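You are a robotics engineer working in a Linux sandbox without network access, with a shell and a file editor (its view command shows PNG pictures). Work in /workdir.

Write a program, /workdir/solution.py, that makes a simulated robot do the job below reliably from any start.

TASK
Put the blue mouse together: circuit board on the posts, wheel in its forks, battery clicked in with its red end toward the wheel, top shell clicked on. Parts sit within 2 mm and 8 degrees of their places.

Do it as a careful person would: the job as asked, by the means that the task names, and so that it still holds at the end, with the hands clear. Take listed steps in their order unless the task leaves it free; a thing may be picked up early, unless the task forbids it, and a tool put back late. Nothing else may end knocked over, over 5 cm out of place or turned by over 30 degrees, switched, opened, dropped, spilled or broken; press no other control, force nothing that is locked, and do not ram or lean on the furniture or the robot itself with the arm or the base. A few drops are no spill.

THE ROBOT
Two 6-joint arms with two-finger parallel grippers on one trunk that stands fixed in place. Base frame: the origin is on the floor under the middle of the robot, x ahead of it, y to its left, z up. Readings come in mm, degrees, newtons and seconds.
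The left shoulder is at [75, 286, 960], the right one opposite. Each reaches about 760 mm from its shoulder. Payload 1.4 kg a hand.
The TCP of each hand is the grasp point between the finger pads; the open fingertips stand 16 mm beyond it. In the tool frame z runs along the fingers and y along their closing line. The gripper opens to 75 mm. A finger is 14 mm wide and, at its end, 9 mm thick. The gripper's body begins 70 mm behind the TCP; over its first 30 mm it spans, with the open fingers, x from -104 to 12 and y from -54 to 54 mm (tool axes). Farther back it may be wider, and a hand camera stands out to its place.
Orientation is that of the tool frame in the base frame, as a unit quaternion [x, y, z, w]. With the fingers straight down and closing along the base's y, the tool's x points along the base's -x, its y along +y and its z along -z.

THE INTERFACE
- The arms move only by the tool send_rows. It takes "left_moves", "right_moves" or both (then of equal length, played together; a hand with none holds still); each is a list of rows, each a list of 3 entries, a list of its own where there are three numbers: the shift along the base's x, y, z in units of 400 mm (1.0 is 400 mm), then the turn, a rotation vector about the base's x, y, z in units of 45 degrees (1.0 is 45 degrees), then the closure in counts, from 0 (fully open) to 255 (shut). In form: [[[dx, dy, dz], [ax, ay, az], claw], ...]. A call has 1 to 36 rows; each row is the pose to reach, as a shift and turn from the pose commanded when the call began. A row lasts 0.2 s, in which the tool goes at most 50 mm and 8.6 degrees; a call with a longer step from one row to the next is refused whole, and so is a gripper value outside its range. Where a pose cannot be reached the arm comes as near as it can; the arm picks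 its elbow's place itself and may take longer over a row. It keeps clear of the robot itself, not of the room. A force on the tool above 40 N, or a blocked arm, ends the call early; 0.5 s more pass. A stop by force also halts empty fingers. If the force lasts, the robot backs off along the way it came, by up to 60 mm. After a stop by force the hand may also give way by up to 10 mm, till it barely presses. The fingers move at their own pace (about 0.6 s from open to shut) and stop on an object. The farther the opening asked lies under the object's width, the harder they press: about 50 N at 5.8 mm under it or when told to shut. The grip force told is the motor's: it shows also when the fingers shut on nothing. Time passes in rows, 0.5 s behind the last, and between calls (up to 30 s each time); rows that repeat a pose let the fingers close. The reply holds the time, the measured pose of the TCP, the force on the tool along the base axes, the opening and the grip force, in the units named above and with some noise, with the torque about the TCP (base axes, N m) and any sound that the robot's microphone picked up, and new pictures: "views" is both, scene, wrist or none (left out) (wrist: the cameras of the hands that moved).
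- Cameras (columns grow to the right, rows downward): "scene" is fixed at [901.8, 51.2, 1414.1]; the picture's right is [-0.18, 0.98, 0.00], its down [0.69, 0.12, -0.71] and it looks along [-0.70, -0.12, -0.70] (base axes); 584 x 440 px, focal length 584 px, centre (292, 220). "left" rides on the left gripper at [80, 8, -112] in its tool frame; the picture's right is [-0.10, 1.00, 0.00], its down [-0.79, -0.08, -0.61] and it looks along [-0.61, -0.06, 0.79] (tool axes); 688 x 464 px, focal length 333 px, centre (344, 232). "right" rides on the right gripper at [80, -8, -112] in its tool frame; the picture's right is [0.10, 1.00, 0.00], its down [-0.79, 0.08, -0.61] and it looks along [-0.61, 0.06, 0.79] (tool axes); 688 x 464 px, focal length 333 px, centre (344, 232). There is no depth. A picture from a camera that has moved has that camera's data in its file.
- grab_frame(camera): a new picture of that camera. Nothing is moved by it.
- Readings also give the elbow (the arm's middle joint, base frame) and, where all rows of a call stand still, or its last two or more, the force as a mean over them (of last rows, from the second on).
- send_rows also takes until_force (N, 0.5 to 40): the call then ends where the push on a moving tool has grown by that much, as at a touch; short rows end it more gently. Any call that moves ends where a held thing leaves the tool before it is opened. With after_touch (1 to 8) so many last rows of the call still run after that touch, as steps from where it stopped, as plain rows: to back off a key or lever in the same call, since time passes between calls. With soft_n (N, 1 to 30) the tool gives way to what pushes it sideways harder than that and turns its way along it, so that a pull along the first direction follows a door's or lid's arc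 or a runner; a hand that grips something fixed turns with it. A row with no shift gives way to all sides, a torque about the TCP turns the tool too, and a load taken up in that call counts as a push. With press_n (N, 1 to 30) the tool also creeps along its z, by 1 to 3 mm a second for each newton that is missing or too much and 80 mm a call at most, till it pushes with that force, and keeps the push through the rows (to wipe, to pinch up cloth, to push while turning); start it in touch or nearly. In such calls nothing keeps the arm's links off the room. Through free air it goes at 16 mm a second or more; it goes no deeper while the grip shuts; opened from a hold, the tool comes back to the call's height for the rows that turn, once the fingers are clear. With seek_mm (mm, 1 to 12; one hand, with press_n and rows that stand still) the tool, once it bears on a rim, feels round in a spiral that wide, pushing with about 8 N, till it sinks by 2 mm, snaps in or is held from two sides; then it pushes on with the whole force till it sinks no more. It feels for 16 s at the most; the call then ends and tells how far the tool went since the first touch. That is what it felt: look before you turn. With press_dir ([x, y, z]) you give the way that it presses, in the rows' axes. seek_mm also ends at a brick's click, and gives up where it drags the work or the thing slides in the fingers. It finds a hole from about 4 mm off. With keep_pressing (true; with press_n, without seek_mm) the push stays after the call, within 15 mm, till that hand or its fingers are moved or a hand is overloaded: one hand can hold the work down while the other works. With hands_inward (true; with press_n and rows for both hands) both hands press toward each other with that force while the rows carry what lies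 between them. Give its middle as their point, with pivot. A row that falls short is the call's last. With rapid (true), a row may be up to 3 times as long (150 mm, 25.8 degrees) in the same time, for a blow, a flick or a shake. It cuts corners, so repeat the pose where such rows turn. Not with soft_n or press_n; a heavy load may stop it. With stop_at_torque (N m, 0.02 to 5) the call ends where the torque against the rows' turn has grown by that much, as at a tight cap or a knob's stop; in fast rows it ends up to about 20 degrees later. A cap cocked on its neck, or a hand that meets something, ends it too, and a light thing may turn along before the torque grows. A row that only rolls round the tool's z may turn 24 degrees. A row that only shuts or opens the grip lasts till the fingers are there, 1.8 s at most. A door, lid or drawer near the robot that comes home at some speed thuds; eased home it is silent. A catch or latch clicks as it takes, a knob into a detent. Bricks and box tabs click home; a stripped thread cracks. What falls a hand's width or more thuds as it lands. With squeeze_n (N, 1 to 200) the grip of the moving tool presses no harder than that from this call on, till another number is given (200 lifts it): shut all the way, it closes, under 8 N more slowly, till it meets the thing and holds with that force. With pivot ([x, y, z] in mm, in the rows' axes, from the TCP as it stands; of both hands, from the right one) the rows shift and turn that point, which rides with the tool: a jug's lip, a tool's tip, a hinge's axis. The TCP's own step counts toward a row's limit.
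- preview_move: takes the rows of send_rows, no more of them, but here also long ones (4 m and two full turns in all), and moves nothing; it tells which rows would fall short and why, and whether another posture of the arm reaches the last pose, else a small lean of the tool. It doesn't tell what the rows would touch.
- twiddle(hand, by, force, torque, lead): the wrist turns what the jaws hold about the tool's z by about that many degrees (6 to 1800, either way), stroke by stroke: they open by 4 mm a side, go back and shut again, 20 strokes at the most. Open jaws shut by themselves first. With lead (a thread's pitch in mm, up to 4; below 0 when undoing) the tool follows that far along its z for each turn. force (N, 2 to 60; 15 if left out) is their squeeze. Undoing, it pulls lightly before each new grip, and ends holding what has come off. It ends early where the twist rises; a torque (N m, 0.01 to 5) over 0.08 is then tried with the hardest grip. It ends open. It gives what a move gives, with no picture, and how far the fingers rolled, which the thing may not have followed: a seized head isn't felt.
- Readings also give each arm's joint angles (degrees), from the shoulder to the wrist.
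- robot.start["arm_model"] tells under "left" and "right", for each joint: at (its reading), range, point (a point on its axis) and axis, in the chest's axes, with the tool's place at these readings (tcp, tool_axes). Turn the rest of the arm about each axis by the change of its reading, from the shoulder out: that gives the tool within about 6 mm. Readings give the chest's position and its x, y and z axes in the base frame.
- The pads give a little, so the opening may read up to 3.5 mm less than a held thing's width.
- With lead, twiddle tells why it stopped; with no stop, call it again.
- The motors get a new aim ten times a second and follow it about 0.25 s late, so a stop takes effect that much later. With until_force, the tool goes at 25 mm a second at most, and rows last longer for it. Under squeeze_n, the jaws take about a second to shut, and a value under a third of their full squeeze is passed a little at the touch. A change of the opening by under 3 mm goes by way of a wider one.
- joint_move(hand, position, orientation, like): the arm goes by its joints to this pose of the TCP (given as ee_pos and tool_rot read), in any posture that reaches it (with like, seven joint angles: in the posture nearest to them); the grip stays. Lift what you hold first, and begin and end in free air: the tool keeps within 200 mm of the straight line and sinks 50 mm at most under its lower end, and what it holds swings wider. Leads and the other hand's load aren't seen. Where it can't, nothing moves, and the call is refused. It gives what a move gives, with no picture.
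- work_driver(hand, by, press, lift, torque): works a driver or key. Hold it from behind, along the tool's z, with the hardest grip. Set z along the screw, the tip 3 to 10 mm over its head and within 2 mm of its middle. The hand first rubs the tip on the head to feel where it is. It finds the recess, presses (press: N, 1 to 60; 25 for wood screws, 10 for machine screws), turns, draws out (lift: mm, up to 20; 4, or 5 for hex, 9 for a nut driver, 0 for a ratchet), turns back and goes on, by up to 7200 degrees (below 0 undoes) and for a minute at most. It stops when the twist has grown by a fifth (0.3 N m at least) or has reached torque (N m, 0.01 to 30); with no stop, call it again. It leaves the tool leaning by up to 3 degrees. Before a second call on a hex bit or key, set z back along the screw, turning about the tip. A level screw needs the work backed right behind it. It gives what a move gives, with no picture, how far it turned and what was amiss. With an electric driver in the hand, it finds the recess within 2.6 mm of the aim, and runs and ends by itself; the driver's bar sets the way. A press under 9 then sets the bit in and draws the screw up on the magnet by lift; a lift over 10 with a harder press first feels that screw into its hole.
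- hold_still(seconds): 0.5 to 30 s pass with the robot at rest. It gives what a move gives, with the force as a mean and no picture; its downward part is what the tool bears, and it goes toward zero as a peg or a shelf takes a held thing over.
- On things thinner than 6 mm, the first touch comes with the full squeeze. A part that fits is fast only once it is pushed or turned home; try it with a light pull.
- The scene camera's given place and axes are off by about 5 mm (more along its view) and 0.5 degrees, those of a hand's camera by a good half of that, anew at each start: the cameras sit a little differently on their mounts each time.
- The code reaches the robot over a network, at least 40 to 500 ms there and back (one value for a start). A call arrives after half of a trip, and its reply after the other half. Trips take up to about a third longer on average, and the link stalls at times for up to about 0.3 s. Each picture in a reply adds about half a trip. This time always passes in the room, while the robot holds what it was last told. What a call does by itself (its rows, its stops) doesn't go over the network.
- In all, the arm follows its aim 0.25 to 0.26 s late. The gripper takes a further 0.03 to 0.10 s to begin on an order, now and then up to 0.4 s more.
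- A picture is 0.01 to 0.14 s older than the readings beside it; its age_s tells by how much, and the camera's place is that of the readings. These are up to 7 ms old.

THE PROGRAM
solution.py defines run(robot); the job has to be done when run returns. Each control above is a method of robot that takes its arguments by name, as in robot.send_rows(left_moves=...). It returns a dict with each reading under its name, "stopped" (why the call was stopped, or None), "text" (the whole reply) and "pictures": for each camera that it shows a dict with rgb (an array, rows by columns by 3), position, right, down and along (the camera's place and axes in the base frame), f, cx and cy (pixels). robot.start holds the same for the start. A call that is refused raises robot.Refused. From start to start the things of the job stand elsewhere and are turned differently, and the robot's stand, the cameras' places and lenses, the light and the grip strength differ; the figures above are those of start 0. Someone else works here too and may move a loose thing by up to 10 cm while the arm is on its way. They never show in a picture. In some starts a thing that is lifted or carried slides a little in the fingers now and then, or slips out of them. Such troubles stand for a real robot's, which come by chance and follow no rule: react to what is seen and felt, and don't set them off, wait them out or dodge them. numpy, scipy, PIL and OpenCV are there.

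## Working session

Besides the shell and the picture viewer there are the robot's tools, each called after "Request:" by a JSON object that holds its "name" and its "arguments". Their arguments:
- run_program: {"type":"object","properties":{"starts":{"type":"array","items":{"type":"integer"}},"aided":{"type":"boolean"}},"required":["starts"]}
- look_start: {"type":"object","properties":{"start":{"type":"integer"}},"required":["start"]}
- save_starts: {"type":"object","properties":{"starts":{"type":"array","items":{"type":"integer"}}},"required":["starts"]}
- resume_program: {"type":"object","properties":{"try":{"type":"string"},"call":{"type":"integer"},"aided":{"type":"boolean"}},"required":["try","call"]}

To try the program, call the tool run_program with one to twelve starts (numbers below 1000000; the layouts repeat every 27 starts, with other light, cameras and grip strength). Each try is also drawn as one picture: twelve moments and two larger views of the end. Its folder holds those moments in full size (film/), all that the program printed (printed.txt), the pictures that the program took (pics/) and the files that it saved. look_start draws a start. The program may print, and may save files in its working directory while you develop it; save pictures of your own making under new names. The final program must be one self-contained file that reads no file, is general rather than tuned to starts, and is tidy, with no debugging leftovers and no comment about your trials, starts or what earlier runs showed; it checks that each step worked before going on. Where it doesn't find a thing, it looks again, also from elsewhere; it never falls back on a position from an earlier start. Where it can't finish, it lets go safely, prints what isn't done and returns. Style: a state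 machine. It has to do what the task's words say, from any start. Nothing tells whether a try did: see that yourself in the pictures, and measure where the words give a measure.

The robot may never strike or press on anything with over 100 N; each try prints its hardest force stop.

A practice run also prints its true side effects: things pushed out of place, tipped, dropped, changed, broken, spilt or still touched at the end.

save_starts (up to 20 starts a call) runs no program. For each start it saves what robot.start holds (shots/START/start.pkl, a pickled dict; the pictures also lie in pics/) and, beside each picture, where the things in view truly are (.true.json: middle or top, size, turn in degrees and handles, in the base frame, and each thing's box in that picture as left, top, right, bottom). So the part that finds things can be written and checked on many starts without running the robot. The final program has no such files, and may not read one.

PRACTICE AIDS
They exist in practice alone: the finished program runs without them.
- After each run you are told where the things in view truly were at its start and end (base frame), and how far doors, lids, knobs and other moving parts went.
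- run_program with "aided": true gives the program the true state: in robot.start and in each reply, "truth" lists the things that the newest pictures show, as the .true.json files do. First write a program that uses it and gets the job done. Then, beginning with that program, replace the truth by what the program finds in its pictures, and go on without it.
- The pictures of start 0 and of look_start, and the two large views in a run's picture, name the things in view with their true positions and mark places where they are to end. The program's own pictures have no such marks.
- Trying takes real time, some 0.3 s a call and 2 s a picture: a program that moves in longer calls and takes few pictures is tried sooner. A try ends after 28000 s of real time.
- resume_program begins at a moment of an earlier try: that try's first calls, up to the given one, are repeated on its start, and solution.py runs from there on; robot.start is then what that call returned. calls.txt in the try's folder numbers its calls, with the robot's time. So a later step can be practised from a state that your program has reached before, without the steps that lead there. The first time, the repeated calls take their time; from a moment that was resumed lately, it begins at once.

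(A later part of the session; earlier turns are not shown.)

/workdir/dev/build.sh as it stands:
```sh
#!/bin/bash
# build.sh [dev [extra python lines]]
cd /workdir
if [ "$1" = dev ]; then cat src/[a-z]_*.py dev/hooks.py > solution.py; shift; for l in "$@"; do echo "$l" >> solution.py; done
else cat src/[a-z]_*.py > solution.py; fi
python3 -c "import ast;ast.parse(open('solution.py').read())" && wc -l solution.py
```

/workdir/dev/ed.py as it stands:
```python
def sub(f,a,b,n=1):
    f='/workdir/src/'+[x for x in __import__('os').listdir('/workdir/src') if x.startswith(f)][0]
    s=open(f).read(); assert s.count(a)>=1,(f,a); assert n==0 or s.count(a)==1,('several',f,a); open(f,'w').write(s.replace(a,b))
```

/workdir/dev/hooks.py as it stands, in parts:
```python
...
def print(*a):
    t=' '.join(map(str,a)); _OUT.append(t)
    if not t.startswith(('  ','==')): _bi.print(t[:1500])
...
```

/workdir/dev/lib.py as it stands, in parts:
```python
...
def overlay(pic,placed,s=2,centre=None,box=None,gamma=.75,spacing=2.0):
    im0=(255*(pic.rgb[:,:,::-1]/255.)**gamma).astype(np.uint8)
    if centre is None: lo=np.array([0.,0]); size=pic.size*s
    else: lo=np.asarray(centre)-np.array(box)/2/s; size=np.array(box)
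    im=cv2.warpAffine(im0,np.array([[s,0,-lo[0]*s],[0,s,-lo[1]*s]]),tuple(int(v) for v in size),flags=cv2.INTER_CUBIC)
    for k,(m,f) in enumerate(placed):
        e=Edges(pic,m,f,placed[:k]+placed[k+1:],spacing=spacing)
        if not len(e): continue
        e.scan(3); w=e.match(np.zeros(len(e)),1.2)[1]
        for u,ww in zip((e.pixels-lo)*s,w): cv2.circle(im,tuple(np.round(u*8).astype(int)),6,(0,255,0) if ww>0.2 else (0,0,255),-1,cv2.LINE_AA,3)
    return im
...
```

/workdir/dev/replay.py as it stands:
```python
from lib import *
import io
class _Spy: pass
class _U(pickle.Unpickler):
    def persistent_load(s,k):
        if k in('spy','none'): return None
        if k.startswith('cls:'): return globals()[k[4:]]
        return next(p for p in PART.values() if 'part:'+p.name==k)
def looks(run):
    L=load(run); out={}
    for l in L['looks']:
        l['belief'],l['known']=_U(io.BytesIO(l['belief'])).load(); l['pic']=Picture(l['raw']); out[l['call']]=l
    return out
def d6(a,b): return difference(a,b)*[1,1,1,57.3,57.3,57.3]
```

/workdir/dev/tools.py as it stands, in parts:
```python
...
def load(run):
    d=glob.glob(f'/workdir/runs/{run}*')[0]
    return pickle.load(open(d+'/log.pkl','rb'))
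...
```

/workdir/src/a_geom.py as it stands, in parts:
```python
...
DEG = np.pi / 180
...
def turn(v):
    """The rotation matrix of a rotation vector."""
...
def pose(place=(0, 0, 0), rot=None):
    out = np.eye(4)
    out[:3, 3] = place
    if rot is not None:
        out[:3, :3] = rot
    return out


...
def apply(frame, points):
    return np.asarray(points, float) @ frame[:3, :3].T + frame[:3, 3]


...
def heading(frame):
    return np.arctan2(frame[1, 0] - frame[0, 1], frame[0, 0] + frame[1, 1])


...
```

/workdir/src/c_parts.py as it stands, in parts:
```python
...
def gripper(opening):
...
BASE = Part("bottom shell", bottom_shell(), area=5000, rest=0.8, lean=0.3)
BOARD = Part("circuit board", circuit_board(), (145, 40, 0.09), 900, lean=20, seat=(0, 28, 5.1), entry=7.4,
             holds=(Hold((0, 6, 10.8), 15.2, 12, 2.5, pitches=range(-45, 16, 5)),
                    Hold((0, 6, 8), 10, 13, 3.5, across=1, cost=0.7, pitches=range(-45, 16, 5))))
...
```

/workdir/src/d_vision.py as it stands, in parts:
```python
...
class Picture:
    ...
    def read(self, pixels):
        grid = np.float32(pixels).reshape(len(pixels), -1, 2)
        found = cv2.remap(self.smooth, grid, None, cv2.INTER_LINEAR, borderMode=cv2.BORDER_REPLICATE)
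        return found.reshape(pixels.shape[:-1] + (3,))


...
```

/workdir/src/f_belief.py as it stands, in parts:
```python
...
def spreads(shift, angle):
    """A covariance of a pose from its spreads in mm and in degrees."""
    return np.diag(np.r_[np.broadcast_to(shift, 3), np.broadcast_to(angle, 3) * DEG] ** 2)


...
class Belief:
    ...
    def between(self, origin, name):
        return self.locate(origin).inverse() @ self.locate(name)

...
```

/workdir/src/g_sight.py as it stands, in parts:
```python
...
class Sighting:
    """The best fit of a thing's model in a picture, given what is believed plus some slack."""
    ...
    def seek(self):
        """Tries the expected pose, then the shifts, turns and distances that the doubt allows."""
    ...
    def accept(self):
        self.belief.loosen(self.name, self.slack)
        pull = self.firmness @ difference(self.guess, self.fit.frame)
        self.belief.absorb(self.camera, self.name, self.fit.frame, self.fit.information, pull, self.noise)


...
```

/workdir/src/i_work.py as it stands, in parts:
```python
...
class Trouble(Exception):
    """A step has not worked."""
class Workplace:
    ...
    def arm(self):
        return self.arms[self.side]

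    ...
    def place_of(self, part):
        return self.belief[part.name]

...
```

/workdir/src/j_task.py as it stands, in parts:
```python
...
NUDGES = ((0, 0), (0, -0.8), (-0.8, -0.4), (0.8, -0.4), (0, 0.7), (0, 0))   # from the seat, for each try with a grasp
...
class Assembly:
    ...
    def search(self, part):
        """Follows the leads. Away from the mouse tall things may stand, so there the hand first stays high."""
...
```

```bash
cd /workdir/dev; cat v1.py v2.py; sed -n 45,250p ../src/d_vision*; for s in 9009 5005 8008 1; do echo $s; sed -n '/== find_tub/,/== choose/p' ../runs/038_start$s/detail.txt | cut -c1-130; done
```

```text
import sys
from replay import *
# v1.py RUN:call ... : the belief after the look's fits, drawn large round the board
ims=[]
for a in sys.argv[1:]:
    run,c=a.split(':'); L=looks(run); c=int(c); l=L[c]; b=l['belief']; pic=l['pic']; side=l['camera'].split()[0]
    hand=(gripper(b.arms[side].opening),b.between(l['camera'],side).frame)
    s=Sighting(b,pic,l['camera'],BOARD.name,BOARD.model,[hand,(BASE.model,b.between(l['camera'],BASE.name).frame)],BOARD.spreads(.2,.3)).seek()
    t=Sighting(b,pic,l['camera'],BASE.name,BASE.model,[hand,(BOARD.model,s.fit.frame)],0).seek()
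    cen=pic.project(apply(t.fit.frame,(0,15,8))); z=5.0; size=(800,640)
    ims.append(label(overlay(pic,[],z,cen,size),a))
    im=overlay(pic,[],z,cen,size); lo=cen-np.array(size)/2/z
    for q,col in ((s,(0,255,255)),(t,(0,255,0))):
        e=Edges(pic,q.model,q.fit.frame,q.others,1.5); e.scan(3); w=e.match(np.zeros(len(e)),1.2)[1]
        for u,ww in zip((e.pixels-lo)*z,w): cv2.circle(im,tuple(np.round(u*8).astype(int)),8,col if ww>0.2 else (0,0,255),-1,cv2.LINE_AA,3)
    ims.append(label(im,'%.2f %.2f'%(s.score,t.score)))
    print(a,d6(pose(BOARD.seat),inverse(t.fit.frame)@s.fit.frame).round(2))
sheet(ims,2,'a')
import sys,glob,re,os
from replay import *
for f in sorted(glob.glob('../runs/03[34]*/detail.txt')):
    run=f.split('/')[2]; t=open(f).read()
    g=eval(re.findall(r'== reach circuit.*?\((\'.*)\)',t)[-1].replace('False, ',''))
    m=[x for x in re.findall(r'== insert circuit.*?(?=\n==)',t,re.S) if 'Setback' not in x][0]; gap=re.findall(r'gap (-?[\d.]+)',m)[-1]
    L=looks(run); out=[]; ref=None
    for c,l in L.items():
        b=l['belief']; side=l['camera'].split()[0]
        if b.parents.get(BOARD.name)!=side or l['state'] not in('pick','carry','align'): continue
        if l['state']=='pick': out=[]; ref=None
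        hand=(gripper(b.arms[side].opening),b.between(l['camera'],side).frame)
        s=Sighting(b,l['pic'],l['camera'],BOARD.name,BOARD.model,[hand,(BASE.model,b.between(l['camera'],BASE.name).frame)],BOARD.spreads(2,2)).seek()
        d=np.linalg.norm(s.fit.frame[:3,3]); p=np.linalg.norm(s.guess[:3,3])
        if ref is None: ref=d
        out.append('%.2f:%+.1f(%+.1f)'%(s.score,d-ref,p-ref))
    print(run[4:],g[2:5],'gap',gap,'fails',t.count('board: it has stopped'),' '.join(out[:5]))
        return np.pad(np.dstack(np.gradient(soft, axis=(1, 0))), ((100, 100), (100, 100), (0, 0)))

    def pyramid(self, pixels):
        """Ever finer copies of the picture, from one in which this span is at most 100 pixels."""
        return (self.halved.pyramid(pixels / 2) if pixels > 100 else []) + [self]

    def project(self, points):
        """Pixels of points that are given in the camera's axes."""
        return points[..., :2] / np.maximum(points[..., 2:], 1.0) * self.focal + self.centre

    def ray(self, pixels):
        flat = (np.asarray(pixels, float) - self.centre) / self.focal
        return np.concatenate([flat, np.ones(flat.shape[:-1] + (1,))], -1)

    def contains(self, pixels, margin=2):
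        return ((pixels > margin) & (pixels < self.size - 1 - margin)).all(-1)

    def read(self, pixels):
        grid = np.float32(pixels).reshape(len(pixels), -1, 2)
        found = cv2.remap(self.smooth, grid, None, cv2.INTER_LINEAR, borderMode=cv2.BORDER_REPLICATE)
        return found.reshape(pixels.shape[:-1] + (3,))


class Drawing:
    """What a picture should show of some models, each at a pose in the camera's axes."""

    def __init__(self, picture, placed):
        self.picture = picture
        up = picture.frame[2, :3]
        corners, normals, colours, owners = [], [], [], []
        for index, (model, frame) in enumerate(placed):
            points = apply(frame, model.points)[model.faces]
            normal = model.normals @ frame[:3, :3].T
            shown = ((points[:, 0] * normal).sum(1) < 0) & (points[:, :, 2].min(1) > 5)
            light = 0.6 + 0.4 * np.clip(normal[shown] @ up, 0, 1)
            corners.append(points[shown])
            normals.append(normal[shown])
            colours.append(model.colours[shown] * light[:, None])
            owners.append(np.full(shown.sum(), index))
        corners, self.normals = np.concatenate(corners), np.concatenate(normals)
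        self.colours = np.vstack(colours + [BACKGROUND])
        self.owners = np.concatenate(owners + [[-1]])
        self.offsets = (corners[:, 0] * self.normals).sum(1)
        self.flat = picture.project(corners)
        self.sides = np.roll(self.flat, 1, axis=1) - self.flat
        self.low, self.high = self.flat.min(1), self.flat.max(1)

    def cast(self, pixels):
        """The nearest face at each pixel (-1 for none) and its depth."""
        order = np.argsort(pixels[:, 1])
        first, last = np.searchsorted(pixels[order, 1], [self.low[:, 1], self.high[:, 1]])
        face, rank = spread_out(last - first)
        row = order[first[face] + rank]
        near = (pixels[row, 0] >= self.low[face, 0]) & (pixels[row, 0] <= self.high[face, 0])
        row, face = row[near], face[near]
        a, b = self.flat[face] - pixels[row, None], self.sides[face]
        inside = (a[..., 0] * b[..., 1] >= a[..., 1] * b[..., 0]).all(1)
        row, face = row[inside], face[inside]
        depth = self.offsets[face] / (self.picture.ray(pixels[row]) * self.normals[face]).sum(1)
        order = np.argsort(-depth)
        faces, depths = np.full(len(pixels), -1), np.full(len(pixels), np.inf)
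        faces[row[order]], depths[row[order]] = face[order], depth[order]
        return faces, depths

    def likeness(self):
        """How well the tints of the first model agree with the picture's, up to 1."""
        own = self.owners[:-1] == 0
        spans = np.linspace(self.low[own].min(0), self.high[own].max(0), 30)
        pixels = np.stack(np.meshgrid(*spans.T), -1).reshape(-1, 2)
        faces = self.cast(pixels)[0]
        shown = (self.owners[faces] == 0) & self.picture.contains(pixels)
        columns, rows = np.round(pixels[shown]).astype(int).T
        colours = np.array([self.picture.balanced[rows, columns], self.colours[faces[shown]]])
        brightness = colours.mean(2, keepdims=True)
        tints = (colours - brightness) / (brightness + 12)
        seen, wanted = unit((tints / np.sqrt((tints ** 2).sum(2, keepdims=True) + 0.1)).reshape(2, tints[0].size))
        return seen @ wanted


class Edges:
    """Points on a model's visible edges, with the colour step that each should show."""

    def __init__(self, picture, model, frame, others=(), least=10.0):
        points = apply(frame, model.points)
        facing = ((points[model.faces[:, 0]] * (model.normals @ frame[:3, :3].T)).sum(1) < 0)[model.sides]
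        ends = model.edges[(facing[:, 0] != facing[:, 1]) | (facing[:, 0] & model.sharp)]
        is_seam = np.r_[np.zeros(len(ends), bool), np.ones(len(model.lines), bool)]
        ends = np.vstack([ends, model.lines])
        flat = picture.project(points)
        along = flat[ends[:, 1]] - flat[ends[:, 0]]
        length = np.minimum(np.linalg.norm(along, axis=1), 1000) * (points[ends, 2].min(1) > 5)
        counts = np.diff(np.round(np.r_[0, np.cumsum(length)] / EDGE_SPACING)).astype(int)
        edge, rank = spread_out(counts)
        share = (rank + 0.5) / counts[edge]
        ends, is_seam = ends[edge], is_seam[edge]
        own = model.points[ends[:, 0]] * (1 - share[:, None]) + model.points[ends[:, 1]] * share[:, None]
        seen = apply(frame, own)
        pixels = picture.project(seen)
        normals = unit(along[edge][:, ::-1] * (-1, 1))
        drawing = Drawing(picture, [(model, frame), *others])
        behind, depth_behind = drawing.cast(pixels - 0.35 * normals)
        ahead, depth_ahead = drawing.cast(pixels + 0.35 * normals)
        step = drawing.colours[ahead] - drawing.colours[behind]
        step[is_seam] = -0.5 * drawing.colours[ahead[is_seam]]
        contrast = np.linalg.norm(step, axis=1)
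        slack = np.where(is_seam, 1.5, 0.4)
        keep = picture.contains(pixels) & (contrast > least) & (
            np.maximum(depth_behind, depth_ahead) > seen[:, 2] - slack)
        self.points, self.pixels, self.normals, self.is_seam = own[keep], pixels[keep], normals[keep], is_seam[keep]
        self.contrast, step = contrast[keep], step[keep]
        self.brightness = (drawing.colours[ahead] + drawing.colours[behind])[keep].mean(1) / 2
        tint = step - step.mean(1, keepdims=True)
        tinted = np.clip((np.linalg.norm(tint, axis=1, keepdims=True) - 15) / 25, 0, 1) * ~self.is_seam[:, None]
        self.step = unit(step - 0.75 * tinted * (step - tint))
        self.picture, self.drawing = picture, drawing

    def __len__(self):
        return len(self.points)

    def scan(self, reach):
        """Measures how well the expected step shows across each edge point, every half pixel."""
        steps = np.arange(-reach - 1.5, reach + 1.6, 0.5)
        across = self.pixels[:, None] + steps[None, :, None] * self.normals[:, None]
        side = self.normals[:, None, ::-1] * (-1, 1)
        colours = sum(self.picture.read(across + k * side) for k in (-1, 0, 1)) / 3
        level = (colours * self.step[:, None]).sum(2)
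        slope = level[:, 4:-2] - level[:, 2:-4]
        ridge = level[:, 3:-3] - np.maximum(level[:, :-6], level[:, 6:])
        self.response = np.maximum(np.where(self.is_seam[:, None], ridge, slope), 0)
        self.steps = steps[3:-3]
        left, mid, right = self.response[:, :-2], self.response[:, 1:-1], self.response[:, 2:]
        is_peak = (mid > left) & (mid >= right)
        self.peaks = self.steps[1:-1] + 0.25 * (right - left) / np.maximum(2 * mid - left - right, 1e-6) * is_peak
        light = np.clip(colours[:, 4:-4].mean(2) / self.brightness[:, None], 0.25, 1)
        expected = 2.0 * np.sqrt(light) + 0.08 * self.contrast[:, None] * light
        self.strength = is_peak * mid ** 2 / (mid ** 2 + expected ** 2)

    def match(self, offsets, spread):
        """For each point, moved by its offset: the miss to the best peak nearby, and a weight."""
        misses = self.peaks - offsets[:, None]
        merit = self.strength ** 2 / (1 + (misses / spread) ** 2) ** 2
        rows, best = np.arange(len(self)), merit.argmax(1)
        return misses[rows, best], merit[rows, best]

    def linearise(self, frame):
        """Each point's offset across its edge at this pose, and how a nudge changes that."""
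        seen = apply(frame, self.points)
        pixels = self.picture.project(seen)
        pull = np.c_[self.normals * self.picture.focal,
                     -((pixels - self.picture.centre) * self.normals).sum(1)] / seen[:, 2:]
        pull = pull @ frame[:3, :3]
        return ((pixels - self.pixels) * self.normals).sum(1), np.c_[pull, np.cross(self.points, pull)]


class Fit:
    """A model's pose in a camera's axes, a score for how well it matches, and the pose's information."""

    def __init__(self, frame, score, information, count):
        self.frame, self.score, self.information, self.count = frame, score, information, count


def refine(picture, model, frame, others=(), reaches=(6, 3, 2), prior=None):
    """Moves a model from a near pose onto its edges. The prior is (pose, information matrix)."""
    anchor, firmness = prior or (frame, np.diag([1 / 20 ** 2] * 3 + [1 / 0.2 ** 2] * 3))
    for reach in reaches:
        edges = Edges(picture, model, frame, others)
        if len(edges) < 12:
            return Fit(frame, 0.0, np.zeros((6, 6)), 0)
        edges.scan(reach + 1)
        for spread in np.geomspace(0.6 * reach, max(0.2 * reach, 0.7), 6):
            offsets, slopes = edges.linearise(frame)
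            misses, weights = edges.match(offsets, spread)
            weighted = slopes.T * weights / EDGE_NOISE ** 2
            information = weighted @ slopes
            frame = nudge(frame, np.linalg.solve(information + firmness,
                                                 weighted @ misses + firmness @ difference(frame, anchor)))
    weights = edges.match(edges.linearise(frame)[0], 1.2)[1]
    importance = np.minimum(edges.contrast, 60)
    score = weights @ importance / importance.sum() / model.clarity
    if model.likeness:
        score *= np.clip(1 - 4 * (model.likeness - edges.drawing.likeness()), 0.1, 1)
    return Fit(frame, float(score), information, len(edges))


def slide(picture, model, frame, others=(), reach=30, least=30.0):
    """Shifts a model across the picture to where its edges show best; gives the pose and a score."""
    edges = Edges(picture, model, frame, others, least=least)
    if len(edges) < 8:
        return frame, 0.0
    total = np.zeros((2 * reach + 1, 2 * reach + 1), np.float32)
    solid = ~edges.is_seam
    wanted = np.float32(edges.normals[:, :, None] * edges.step[:, None]).reshape(-1, 6)
    for (u, v), want, contrast in zip(np.round(edges.pixels[solid]).astype(int) + 100, wanted[solid],
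                                      edges.contrast[solid]):
        found = picture.slopes[v - reach:v + reach + 1, u - reach:u + reach + 1] @ want
        total += found / (np.abs(found) + 0.06 * contrast + 1)
    v, u = np.unravel_index(total.argmax(), total.shape)
    middle = picture.project(frame[:3, 3])
    before, after = unit(picture.ray([middle, middle + (u - reach, v - reach)]))
    return pose(rot=turn(np.cross(before, after))) @ frame, float(total.max() / max(solid.sum(), 1))


9009
== find_tub bottom shell  #5 t=11 cpu=4
      recognise tub of screws [311.7 -67.9 766. ] 0.13 n360 [352.  -40.8 771.7] 0.4s
      recognise tub of screws [577.  277.7 766. ] 0.59 n238 [571.9 278.9 746.9] 0.3s
      recognise tub of screws [515.1 340.4 766. ] 0.25 n220 [560.5 303.9 732.8] 0.3s
      recognise tub of screws [617.1  42.9 766. ] 0.24 n311 [584.9  69.  783.5] 0.3s
      tub of screws ok  *0.60 s1.9 d19.0 n237 [569.3 267.9 757.7] 0.1s
== choose bottom shell  #5 t=11 cpu=6
5005
== find_tub bottom shell  #5 t=11 cpu=5
      recognise tub of screws [538.3 214.3 766. ] 0.10 n288 [504.6 211.  772.6] 0.2s
      recognise tub of screws [226.6 101.5 766. ] 0.22 n336 [220.   97.2 782.2] 0.3s
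      recognise tub of screws [371.3 366.8 766. ] 0.05 n196 [368.  411.5 765.1] 0.4s
      recognise tub of screws [601.2  14.7 766. ] 0.16 n363 [588.2  19.3 754.6] 0.3s
    travel #6 left [417.  129.  950.1] miss [ 0.6  0.3 -1.6] q [24. 28. 75. 67. 89.  0.] F [ 1.2 -1.   0.9]
    look #7 left camera fingers *0.61 s0.2 d0.0 n248
    travel #8 left [481.7 301.5 940.2] miss [ 0.5 -0.4  4. ] q [-1. 25. 84. 52. 89.  0.] F [1.4 0.1 0.3]
    look #9 left camera fingers 0.40 s0.4 d0.0 n249
      recognise tub of screws [555.9 302.3 766. ] 0.50 n615 [543.3 290.  760.7] 0.4s
      recognise tub of screws [546.8 301.7 766. ] 0.50 n621 [543.3 290.  760.8] 0.4s
      tub of screws ok  *0.50 s1.4 d2.0 n621 [545.9 291.2 763. ] 0.3s
== choose bottom shell  #9 t=20 cpu=8
8008
== find_tub bottom shell  #5 t=10 cpu=5
      recognise tub of screws [506.3 189.6 766. ] 0.67 n384 [501.1 191.1 757.4] 0.3s
      tub of screws ok  *0.67 s0.5 d3.4 n388 [503.1 190.4 759.7] 0.2s
== choose bottom shell  #5 t=10 cpu=5
1
== find_tub bottom shell  #5 t=10 cpu=8
      recognise tub of screws [582.3 125.2 766. ] 0.71 n375 [567.9 121.2 753.2] 0.3s
      tub of screws ok  *0.71 s1.9 d11.0 n375 [573.2 120.8 760.7] 0.2s
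== choose bottom shell  #5 t=10 cpu=9
```

```bash
cd /workdir/dev; sed -i 's/q.others,1.5)/q.others)/' v1.py; sed -i 's/,spacing=spacing)/)/' lib.py; grep "look #" ../runs/038_start8008/detail.txt | awk '{print $2}' | tr '\n' ' ' | cut -c1-300; echo; sed -n '/== align circuit board  #21/,/== carry/p' ../runs/038_start8008/detail.txt | sed 's/  */ /g' | cut -c1-140; python3 v1.py 038_start8008:30 038_start8008:21 2>&1 | tail -3
```

```text
#3 #5 #7 #10 #13 #15 #19 #21 #24 #29 #46 #49 #52 #68 #71 #76 #89 #92 #95 #110 #113 #117 #132 #135 #139 #157 #172 #175 #178 #181 #184 #187 #190 #192 #209 #211 #214 #217 #220 #223 #225 #228 #230 #247 #249 #253 #256 #259 #263 #265 #269 #274 #294 #296 #299 #303 #307 #311 #313 #316 #321 

== align circuit board #21 t=38 cpu=10
 shift #22 asked [ -0.1 4. -19. ] went [ -0.5 4.6 -17.5] twist 0.2 lead [ 0.5 1.8 -2.2] F [-0.1 -0.5 0.6] op 14.2
 shift #23 asked [ 0.4 -0.1 -3.2] went [ 0.5 -0.3 -2. ] twist 0.1 lead [ 0.4 2. -3.4] F [-1. 0.3 0.5] op 14.2
 look #24 left camera
 circuit board ok *0.55 s0.5 d0.4 n344 | 0.58 s0.5 d2.2 n340 [ 0.9 0.5 26. -0.6 -1. 0. ] 0.7s
 bottom shell ok *0.57 s0.8 d0.6 n447 | 0.57 s0.3 d0.6 n449 | 0.57 s0.2 d0.5 n447 [415.6 11.2 765. ] 1.0s
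 shift #25 asked [ -0.8 -0.4 -11.1] went [ -1.8 1.1 -12.7] twist 0.3 lead [ 0.4 0.3 -2. ] F [ 0.7 -0.5 0.5] op 14.2
 shift #26 asked [ 0.8 -1.4 0. ] went [-0.3 -0.5 -1. ] twist 0.1 lead [ 1.5 -0.6 -0.9] F [-2.2 1.4 0.1] op 14.2
 shift #27 asked [ 1.1 -1. 0. ] went [ 2.5 -2.2 0.9] twist 0.3 lead [ 0.1 0.6 -1.9] F [-1.9 1.3 0.2] op 14.2
 shift #28 asked [-0.7 0.6 0. ] went [-1.3 1. -1.6] twist 0.3 lead [ 0.6 0.2 -0.2] F [ 1.4 -1. 0. ] op 14.2
 look #29 left camera
 circuit board ok *0.47 s0.7 d0.1 n340 | 0.49 s0.3 d0.7 n344 [ 1.1 0.9 11.4 -0.9 -0.8 0.1] 1.2s
 bottom shell ok *0.49 s0.6 d0.4 n512 | 0.50 s0.4 d0.4 n514 | 0.49 s0.1 d0.4 n515 [415.7 11. 765.1] 2.4s
 shift #30 asked [-1.3 -0.3 0. ] went [-2.2 -0.6 -0.5] twist 0.3 lead [0.3 0.2 0.4] F [ 0.8 -0.8 -0.2] op 14.2
 shift #31 asked [0.4 0.1 0. ] went [-0.4 0.7 -0.6] twist 0.1 lead [ 1.1 -0.4 1. ] F [ 0.1 -0.2 0.2] op 14.2
 shift #32 asked [ 1.1 -0.4 3.2] went [ 1.2 -0.5 2.7] twist 0.1 lead [ 1. -0.3 1.5] F [-2.1 1.4 -0.7] op 14.2
== insert circuit board #32 t=58 cpu=16
 shift #33 asked [-0. 0. -2.5] went [ 0.3 -0.1 -0.1] twist 0.0 lead [ 0.7 -0.2 -0.9] F [-0.4 0.3 0.5] op 14.2
 shift #34 asked [-0.2 0.1 -2.5] went [ 0.6 -1.2 -0.1] twist 0.3 lead [-0. 0.9 -3.3] F [ 0. -0.1 0.6] op 14.2
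 shift #35 asked [-0.5 0.8 -2.5] went [-0.9 1.5 -3.4] twist 0.1 lead [ 0.3 0.2 -2.4] F [ 0.5 -0.5 0.5] op 14.2
 shift #36 asked [-0. -0.2 -2.5] went [ 0.2 -0.4 -1.4] twist 0.2 lead [ 0.1 0.4 -3.5] F [0.2 0.2 0.4] op 14.2
 shift #37 asked [-0.1 0.1 -2.5] went [ 0.1 -0.2 -3.2] twist 0.1 lead [-0.1 0.7 -2.8] F [ 0.6 -0.6 0.4] op 14.2
 shift #38 asked [-0.2 0.2 -2.5] went [ 0.3 -0. -0.3] twist 0.1 lead [-0.6 1. -5. ] F [ 0.1 -0.5 2.3] op 14.2
 exert #39 5 went [-1.4 -0.6 -0.5] lead [ -9.3 4.3 -15.5] F [-0.3 0.6 4.7] op 14.2 gap 3.6
 exert #40 7 went [-0.8 -0.7 -0.4] lead [-14. 6. -21.7] F [ 1.9 -0.9 7.2] op 14.2 gap 3.2
 exert #41 9 went [-0.4 -0.3 -0.3] lead [-18.8 7.2 -27.9] F [ 1.9 -0.3 9.3] op 14.2 gap 2.9
 exert #42 0 went [1.3 0.9 1.6] lead [-1.3 -0.8 -1.6] F [-1.6 1.5 -0.7] op 14.2 gap 4.5
 exert #43 0 went [0.2 0.2 0.1] lead [-0.2 -0.2 -0.1] F [ 0.8 -0.4 -0.3] op 14.2 gap 4.6
Setback with the circuit board: it has stopped 5 mm above its seat.
== recover circuit board #43 t=74 cpu=16
 shift #44 asked [ 0. 0. 35.2] went [-0.8 0.4 29.9] twist 0.5 lead [ 0.6 -0.6 5.1] F [ 0.1 0.2 -1.1] op 14.2
== carry circuit board #44 t=76 cpu=16
    run,c=a.split(':'); L=looks(run); c=int(c); l=L[c]; b=l['belief']; pic=l['pic']; side=l['camera'].split()[0]
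                                                  ~^^^
KeyError: 30
```

```bash
cd /workdir/dev; python3 v1.py 038_start8008:29 038_start8008:21 2>&1 | tail -3
```

```text
038_start8008:29 [ 0.96  1.09 11.12 -0.92 -0.86  0.15]
038_start8008:21 [ 3.31 -3.54 45.17 -0.68 -0.53 -0.07]
```

View /workdir/view/a.png

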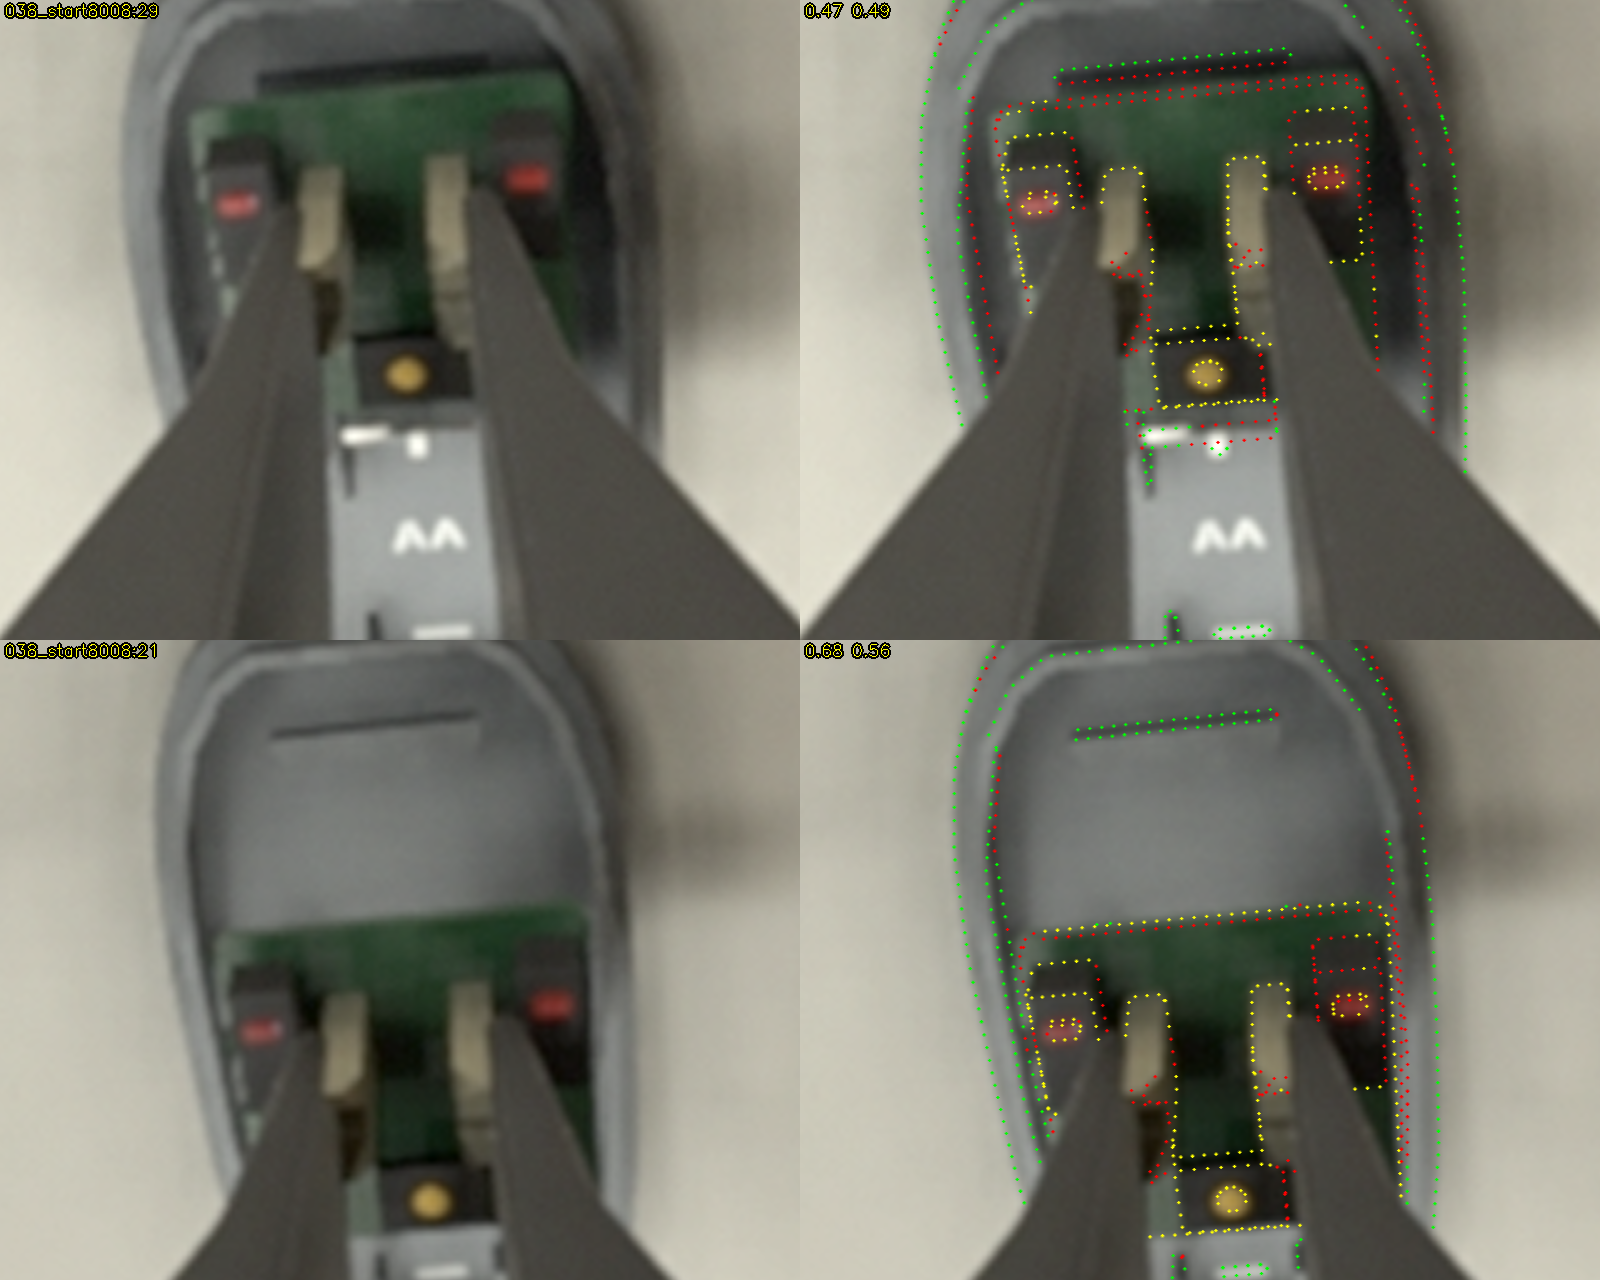

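Request:
{"name": "run_program", "arguments": {"starts": [8008,124], "aided": true}}

```text
start 8008: the program ran to its end; ended at 357 s after 228 calls; force stops 0; side effects: none; picture: runs/039_start8008/film.png
truly, at the start (base frame, mm): mouse circuit board middle [310.0, 29.0, 778.0], turned 27.0 degrees; orange scroll wheel middle [386.0, 89.0, 777.0], turned -45.0 degrees; mouse battery middle [461.0, -36.0, 771.0], turned -45.0 degrees; blue top shell middle [506.0, -81.0, 778.0], turned -45.0 degrees; mouse bottom shell middle [410.0, 14.0, 772.0], turned -45.0 degrees; shallow service tray middle [414.0, 11.0, 770.0], turned -45.0 degrees; 8 mm case screw middle [453.0, 193.0, 769.0], turned -135.0 degrees; 6 mm case screw middle [464.0, 171.0, 767.0], turned -145.0 degrees; 8 mm case screw middle [477.0, 153.0, 767.0], turned 60.0 degrees; 8 mm case screw middle [482.0, 158.0, 767.0], turned -108.0 degrees; yellow screwdriver middle [307.0, 304.0, 766.0], turned 129.0 degrees; 8 mm case screw middle [482.0, 180.0, 772.0], turned 153.0 degrees; 8 mm case screw middle [491.0, 176.0, 773.0], turned -108.0 degrees; 6 mm case screw middle [466.0, 212.0, 767.0], turned 51.0 degrees; 8 mm case screw middle [494.0, 179.0, 772.0], turned -133.0 degrees; screw tub middle [499.0, 191.0, 787.0], turned -45.0 degrees
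truly, at the end (base frame, mm): mouse circuit board middle [429.0, 31.0, 779.0], turned -44.0 degrees; orange scroll wheel middle [433.0, 35.0, 785.0], turned -44.0 degrees; mouse battery middle [393.0, -4.0, 775.0], turned -44.0 degrees; blue top shell middle [409.0, 12.0, 786.0], turned -45.0 degrees; green screwdriver middle [297.0, 457.0, 771.0], turned 43.0 degrees; yellow screwdriver middle [307.0, 304.0, 766.0], turned 129.0 degrees; smartphone middle [387.0, 325.0, 764.0], turned -55.0 degrees; eraser middle [389.0, 415.0, 764.0], turned -43.0 degrees; wired mouse middle [462.0, 417.0, 779.0], turned -57.0 degrees; memory stick middle [538.0, 345.0, 823.0], turned -130.0 degrees; 8 mm case screw middle [453.0, 193.0, 769.0], turned -135.0 degrees; memory stick middle [551.0, 346.0, 820.0], turned 51.0 degrees; 6 mm case screw middle [466.0, 212.0, 767.0], turned 51.0 degrees; memory stick middle [553.0, 361.0, 817.0], turned -124.0 degrees; 6 mm case screw middle [488.0, 244.0, 767.0], turned 36.0 degrees; 6 mm case screw middle [481.0, 217.0, 767.0], turned -83.0 degrees
truly, parts that move: bench drawer slides from 0 (shut) to 300 (open) mm: 0 at the start, 0 to 0 on the way, 0 at the end
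Setback with the circuit board: it has stopped 5 mm above its seat.
Setback with the top shell: there was no room for a finger beside it.
The mouse is put together.
END calls 228 t=357 cpu=45

start 124: the program ran to its end; ended at 366 s after 213 calls; force stops 0; side effects: none; picture: runs/039_start124/film.png
truly, at the start (base frame, mm): mouse circuit board middle [310.0, 29.0, 778.0], turned 27.0 degrees; orange scroll wheel middle [386.0, 89.0, 777.0], turned -45.0 degrees; mouse battery middle [461.0, -36.0, 771.0], turned -45.0 degrees; blue top shell middle [506.0, -81.0, 778.0], turned -45.0 degrees; mouse bottom shell middle [410.0, 14.0, 772.0], turned -45.0 degrees; shallow service tray middle [414.0, 11.0, 770.0], turned -45.0 degrees; yellow screwdriver middle [307.0, 304.0, 766.0], turned 129.0 degrees; 8 mm case screw middle [491.0, 176.0, 773.0], turned -108.0 degrees; screw tub middle [499.0, 191.0, 787.0], turned -45.0 degrees; 6 mm case screw middle [487.0, 192.0, 767.0], turned 164.0 degrees; 6 mm case screw middle [485.0, 204.0, 767.0], turned 91.0 degrees; 8 mm case screw middle [491.0, 187.0, 770.0], turned 55.0 degrees; 8 mm case screw middle [502.0, 186.0, 773.0], turned 155.0 degrees; 6 mm case screw middle [491.0, 204.0, 768.0], turned -177.0 degrees; 5 mm case screw middle [512.0, 174.0, 768.0], turned 106.0 degrees; 6 mm case screw middle [508.0, 207.0, 772.0], turned 114.0 degrees
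truly, at the end (base frame, mm): mouse circuit board middle [427.0, 33.0, 779.0], turned -45.0 degrees; orange scroll wheel middle [432.0, 37.0, 785.0], turned -45.0 degrees; mouse battery middle [392.0, -3.0, 774.0], turned -45.0 degrees; blue top shell middle [408.0, 13.0, 786.0], turned -45.0 degrees; green screwdriver middle [297.0, 457.0, 771.0], turned 43.0 degrees; yellow screwdriver middle [307.0, 304.0, 766.0], turned 129.0 degrees; smartphone middle [387.0, 325.0, 764.0], turned -55.0 degrees; eraser middle [389.0, 415.0, 764.0], turned -43.0 degrees; keyboard receiver middle [216.0, 548.0, 789.0], turned 138.0 degrees; monitor plug middle [278.0, 535.0, 767.0], turned 34.0 degrees; keypad phone middle [411.0, 478.0, 766.0], turned -58.0 degrees; wired mouse middle [462.0, 417.0, 779.0], turned -57.0 degrees; memory stick middle [538.0, 345.0, 823.0], turned -130.0 degrees; memory stick middle [551.0, 346.0, 820.0], turned 51.0 degrees; memory stick middle [432.0, 552.0, 762.0], turned -101.0 degrees; memory stick middle [553.0, 361.0, 817.0], turned -124.0 degrees
truly, parts that move: bench drawer slides from 0 (shut) to 300 (open) mm: 0 at the start, 0 to 0 on the way, 0 at the end
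Setback with the circuit board: it has stopped 5 mm above its seat.
Setback with the circuit board: it has stopped 6 mm above its seat.
The mouse is put together.
END calls 213 t=366 cpu=47
```

```bash
cd /workdir/dev; cat > w3.py <<'E'
import sys
from replay import *
for run in sys.argv[1:]:
    L=load(run); LL=looks(run); rep={c:r for c,n,k,r in L['log']}; keys=sorted(LL)
    for i,c in enumerate(keys[:-1]):
        l=LL[c]; b=l['belief']; side=l['camera'].split()[0]
        if b.parents.get(BOARD.name)!=side or l['state'] not in('carry','align'): continue
        T={t['name']:t for t in rep[c].get('truth',[])}
        if 'mouse circuit board' not in T or 'mouse bottom shell' not in T: continue
        bo,ba=T['mouse circuit board'],T['mouse bottom shell']
        true=turn(-ba['yaw']*DEG*Z)@(np.array(bo['centre'])-ba['centre'])
        hand=(gripper(b.arms[side].opening),b.between(l['camera'],side).frame)
        s=Sighting(b,l['pic'],l['camera'],BOARD.name,BOARD.model,[hand,(BASE.model,b.between(l['camera'],BASE.name).frame)],BOARD.spreads(.2,.3)).seek(); s.accept()
        t=Sighting(b,l['pic'],l['camera'],BASE.name,BASE.model,[hand,(BOARD.model,s.fit.frame)],0).seek(); t.accept()
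        f=b.between(BASE.name,BOARD.name).frame; bel=apply(f,BOARD.centre)-BASE.centre
        print(run,c,l['state'],'true',true,'true-believed',true-bel,'yaw',bo['yaw']-ba['yaw'],'%.1f'%(heading(f)/DEG),'tilt',bo['tilt'],ba['tilt'],ba['centre'])
E
python3 w3.py 039_start8008 039_start124; grep -h "== insert circ" -A12 ../runs/039_start*/detail.txt | grep "exert.* 5 went\|Setback"| cut -c1-150
```

```text
039_start8008 22 carry true [ 3.54 27.58 55.  ] true-believed [0.48 1.61 2.19] yaw 0.0 0.1 tilt 1 0 [410.0, 14.0, 772.0]
039_start8008 25 align true [-0.71 30.41 33.  ] true-believed [-0.31  1.51  2.15] yaw 0.0 0.2 tilt 1 0 [410.0, 14.0, 772.0]
039_start8008 27 align true [ 1.41 31.11 25.  ] true-believed [0.04 2.02 2.66] yaw 0.0 0.3 tilt 1 0 [410.0, 14.0, 772.0]
039_start8008 43 carry true [-0.71 31.82 51.  ] true-believed [0.34 1.83 2.75] yaw 0.0 0.1 tilt 1 0 [410.0, 13.0, 772.0]
039_start8008 46 align true [ 1.41 29.7  34.  ] true-believed [0.3  1.47 2.49] yaw 0.0 0.1 tilt 1 0 [410.0, 13.0, 772.0]
039_start8008 51 align true [ 2.83 29.7  22.  ] true-believed [0.63 1.62 1.83] yaw 0.0 0.2 tilt 1 0 [410.0, 13.0, 772.0]
039_start124 21 carry true [ 2.83 28.28 56.  ] true-believed [-0.05  1.4   1.54] yaw 0.0 0.1 tilt 0 0 [410.0, 14.0, 772.0]
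039_start124 24 align true [ 0.  29.7 31. ] true-believed [0.18 1.08 1.58] yaw 0.0 0.1 tilt 1 0 [410.0, 14.0, 772.0]
039_start124 28 align true [ 0.71 30.41 23.  ] true-believed [-0.26  1.45  2.55] yaw 0.0 0.2 tilt 0 0 [410.0, 14.0, 772.0]
039_start124 44 carry true [ 0.71 31.82 51.  ] true-believed [0.19 1.96 2.35] yaw 0.0 -0.0 tilt 1 0 [410.0, 14.0, 772.0]
039_start124 47 align true [ 0.71 28.99 34.  ] true-believed [0.02 0.98 1.64] yaw 0.0 -0.2 tilt 1 0 [410.0, 14.0, 772.0]
039_start124 51 align true [ 1.41 29.7  21.  ] true-believed [0.06 1.59 2.  ] yaw 0.0 -0.1 tilt 1 0 [410.0, 14.0, 772.0]
039_start124 67 carry true [-1.41 29.7  50.  ] true-believed [0.35 1.54 1.76] yaw -1.0 -0.3 tilt 2 0 [410.0, 14.0, 772.0]
039_start124 70 align true [ 0.  29.7 33. ] true-believed [0.77 1.63 2.47] yaw -1.0 -0.2 tilt 1 0 [410.0, 14.0, 772.0]
039_start124 73 align true [ 0.  29.7 22. ] true-believed [0.7  1.52 2.01] yaw -1.0 -0.1 tilt 1 0 [410.0, 14.0, 772.0]
    exert #38 5 went [-0.8 -0.4 -0.5] lead [ -9.8   4.1 -15.5] F [-0.6  0.5  4.7] op 14.1 gap 4.4
Setback with the circuit board: it has stopped 5 mm above its seat.
    exert #60 5 went [-0.9  0.1 -0.7] lead [ -9.4   3.2 -15.3] F [-0.7  0.6  4.7] op 14.1 gap 4.1
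Setback with the circuit board: it has stopped 6 mm above its seat.
    exert #81 5 went [-4.   0.9 -6.3] lead [-6.5  2.5 -9.6] F [-0.5  0.3  2.9] op 14.1 gap -1.3
    exert #37 5 went [-0.9  0.  -0.3] lead [ -8.8   2.5 -15.7] F [-2.2  1.8  3.9] op 14.0 gap 4.3
Setback with the circuit board: it has stopped 5 mm above its seat.
```

```bash
cd /workdir/dev; cat > w4.py <<'E'
import glob,re,numpy as np
rows=[]
for f in sorted(glob.glob('../runs/03[3-9]*/detail.txt')):
    run=f.split('/')[2]; t=open(f).read(); g=None; n=0
    for blk in re.split(r'\n(?===)',t):
        if blk.startswith('== reach circuit'):
            g=eval(re.search(r'\((\'.*)\)',blk.split('\n')[0]).group(1).replace('False, ','')); n=0; fails=[]
        if blk.startswith('== insert circuit'):
            ex=re.findall(r'exert #\d+ (\d+) went \[ *(\S+) +(\S+) +(\S+) *\].*gap (-?[\d.]+)',blk)
            if not ex: continue
            at=float(ex[0][4])-float(ex[0][3])
            if 'Setback' in blk: fails.append(round(at,1))
            else: rows.append((g[3],g[2],g[4],run[4:],float(ex[-1][4]),round(at,1),fails))
for r in sorted(rows): print(*r)
E
python3 w4.py
```

```text
-1 0 -25 start136 -0.6 -1.0 []
-1 0 -15 start1 -0.9 -1.2 []
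-1 0 -15 start109 -0.9 -1.3 []
-1 0 -15 start117 0.2 -0.2 []
-1 0 -15 start120 -0.6 -1.0 []
-1 0 -15 start123 -0.1 -0.4 []
-1 0 -15 start134 -0.3 -0.5 [5.7, 5.7]
-1 0 -10 start126 -0.2 -1.3 []
-1 0 -10 start128 -0.8 -1.5 []
-1 0 -10 start137 -0.5 -0.9 []
-1 0 -10 start9009 -0.8 -0.8 []
-1 0 -5 start116 -1.2 -1.3 []
-1 0 -5 start140 -0.1 -0.9 []
-1 0 0 start118 -0.1 -0.5 [5.9]
-1 0 0 start125 0.3 -0.4 []
-1 0 0 start129 -0.3 -0.6 []
-1 0 0 start133 0.8 0.3 [6.8]
-1 0 0 start5005 -0.5 -0.8 []
-1 0 0 start8008 0.1 -0.5 []
-1 0 5 start132 0.5 -0.3 []
-1 0 10 start127 0.1 -0.4 []
-1 1 -10 start135 -1.3 -2.2 [5.2]
-1 1 0 start131 -0.5 -0.9 []
1 0 0 start113 -1.4 -1.8 []
1 0 0 start115 -1.0 -1.4 []
1 0 0 start121 -0.7 -1.4 []
1 0 0 start124 -0.8 5.0 [4.9, 4.8]
1 0 0 start124 -0.3 -1.3 [4.9, 4.8, 5.0, 4.8, 4.8]
1 0 0 start141 -1.1 -1.8 []
1 0 0 start8008 -1.6 -1.9 [4.6]
1 0 5 start119 -1.1 -1.6 []
1 0 5 start138 -0.4 -0.8 []
1 0 15 start111 -1.0 -1.4 [5.2]
1 0 15 start112 -0.9 -1.5 []
1 0 15 start114 1.8 -1.3 [5.5]
1 1 -15 start122 -0.3 -0.9 []
1 1 -5 start130 -0.6 -0.8 []
1 1 0 start139 -0.3 -0.8 []
```

```bash
cd /workdir/dev; cat > /tmp/x.py <<'E'
from ed import sub
sub('j','''NUDGES = ((0, 0), (0, -0.8), (-0.8, -0.4), (0.8, -0.4), (0, 0.7), (0, 0))   # from the seat, for each try with a grasp
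''','''NUDGES = ((0, 0), (0, 0), (0, -0.8), (-0.8, 0), (0.8, 0), (0, 0.8))         # from the seat, for each try with a grasp
ON_POSTS = 6.5                                          # the board's height over its seat when it meets the posts' tips
''')
sub('j','''        self.setbacks = collections.Counter()
''','''        self.correction = np.zeros(3)                           # to the seat, from what was felt with this grasp
        self.setbacks = collections.Counter()
''')
sub('j','''pose(np.add(self.part.seat, (*NUDGES[self.tries], gap)))''','''pose(self.correction + self.part.seat + (*NUDGES[self.tries], gap))''')
sub('j','''        self.source, self.tries = work.place_of(part), 0
''','''        self.source, self.tries, self.correction = work.place_of(part), 0, np.zeros(3)
''')
sub('j','''        if not (work.arm.snapped if part.clicks else gap < 2.2):
            raise Trouble(f"it has stopped {gap:.0f} mm above its seat")
        return self.release
''','''        if work.arm.snapped if part.clicks else gap < 2.2:
            return self.release
        if part is BOARD and abs(at_touch - ON_POSTS) < 2.5:    # the touch tells how far its distance was misjudged
            sightline = self.belief.between(BASE.name, work.camera).frame[:3, 3] - part.seat
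            self.correction += (at_touch - ON_POSTS) * sightline / sightline[2]
        raise Trouble(f"it has stopped {gap:.0f} mm above its seat")
''')
E
PYTHONPATH=. python3 /tmp/x.py; ./build.sh dev; awk 'length>120' ../src/*
```

```text
2046 solution.py
```

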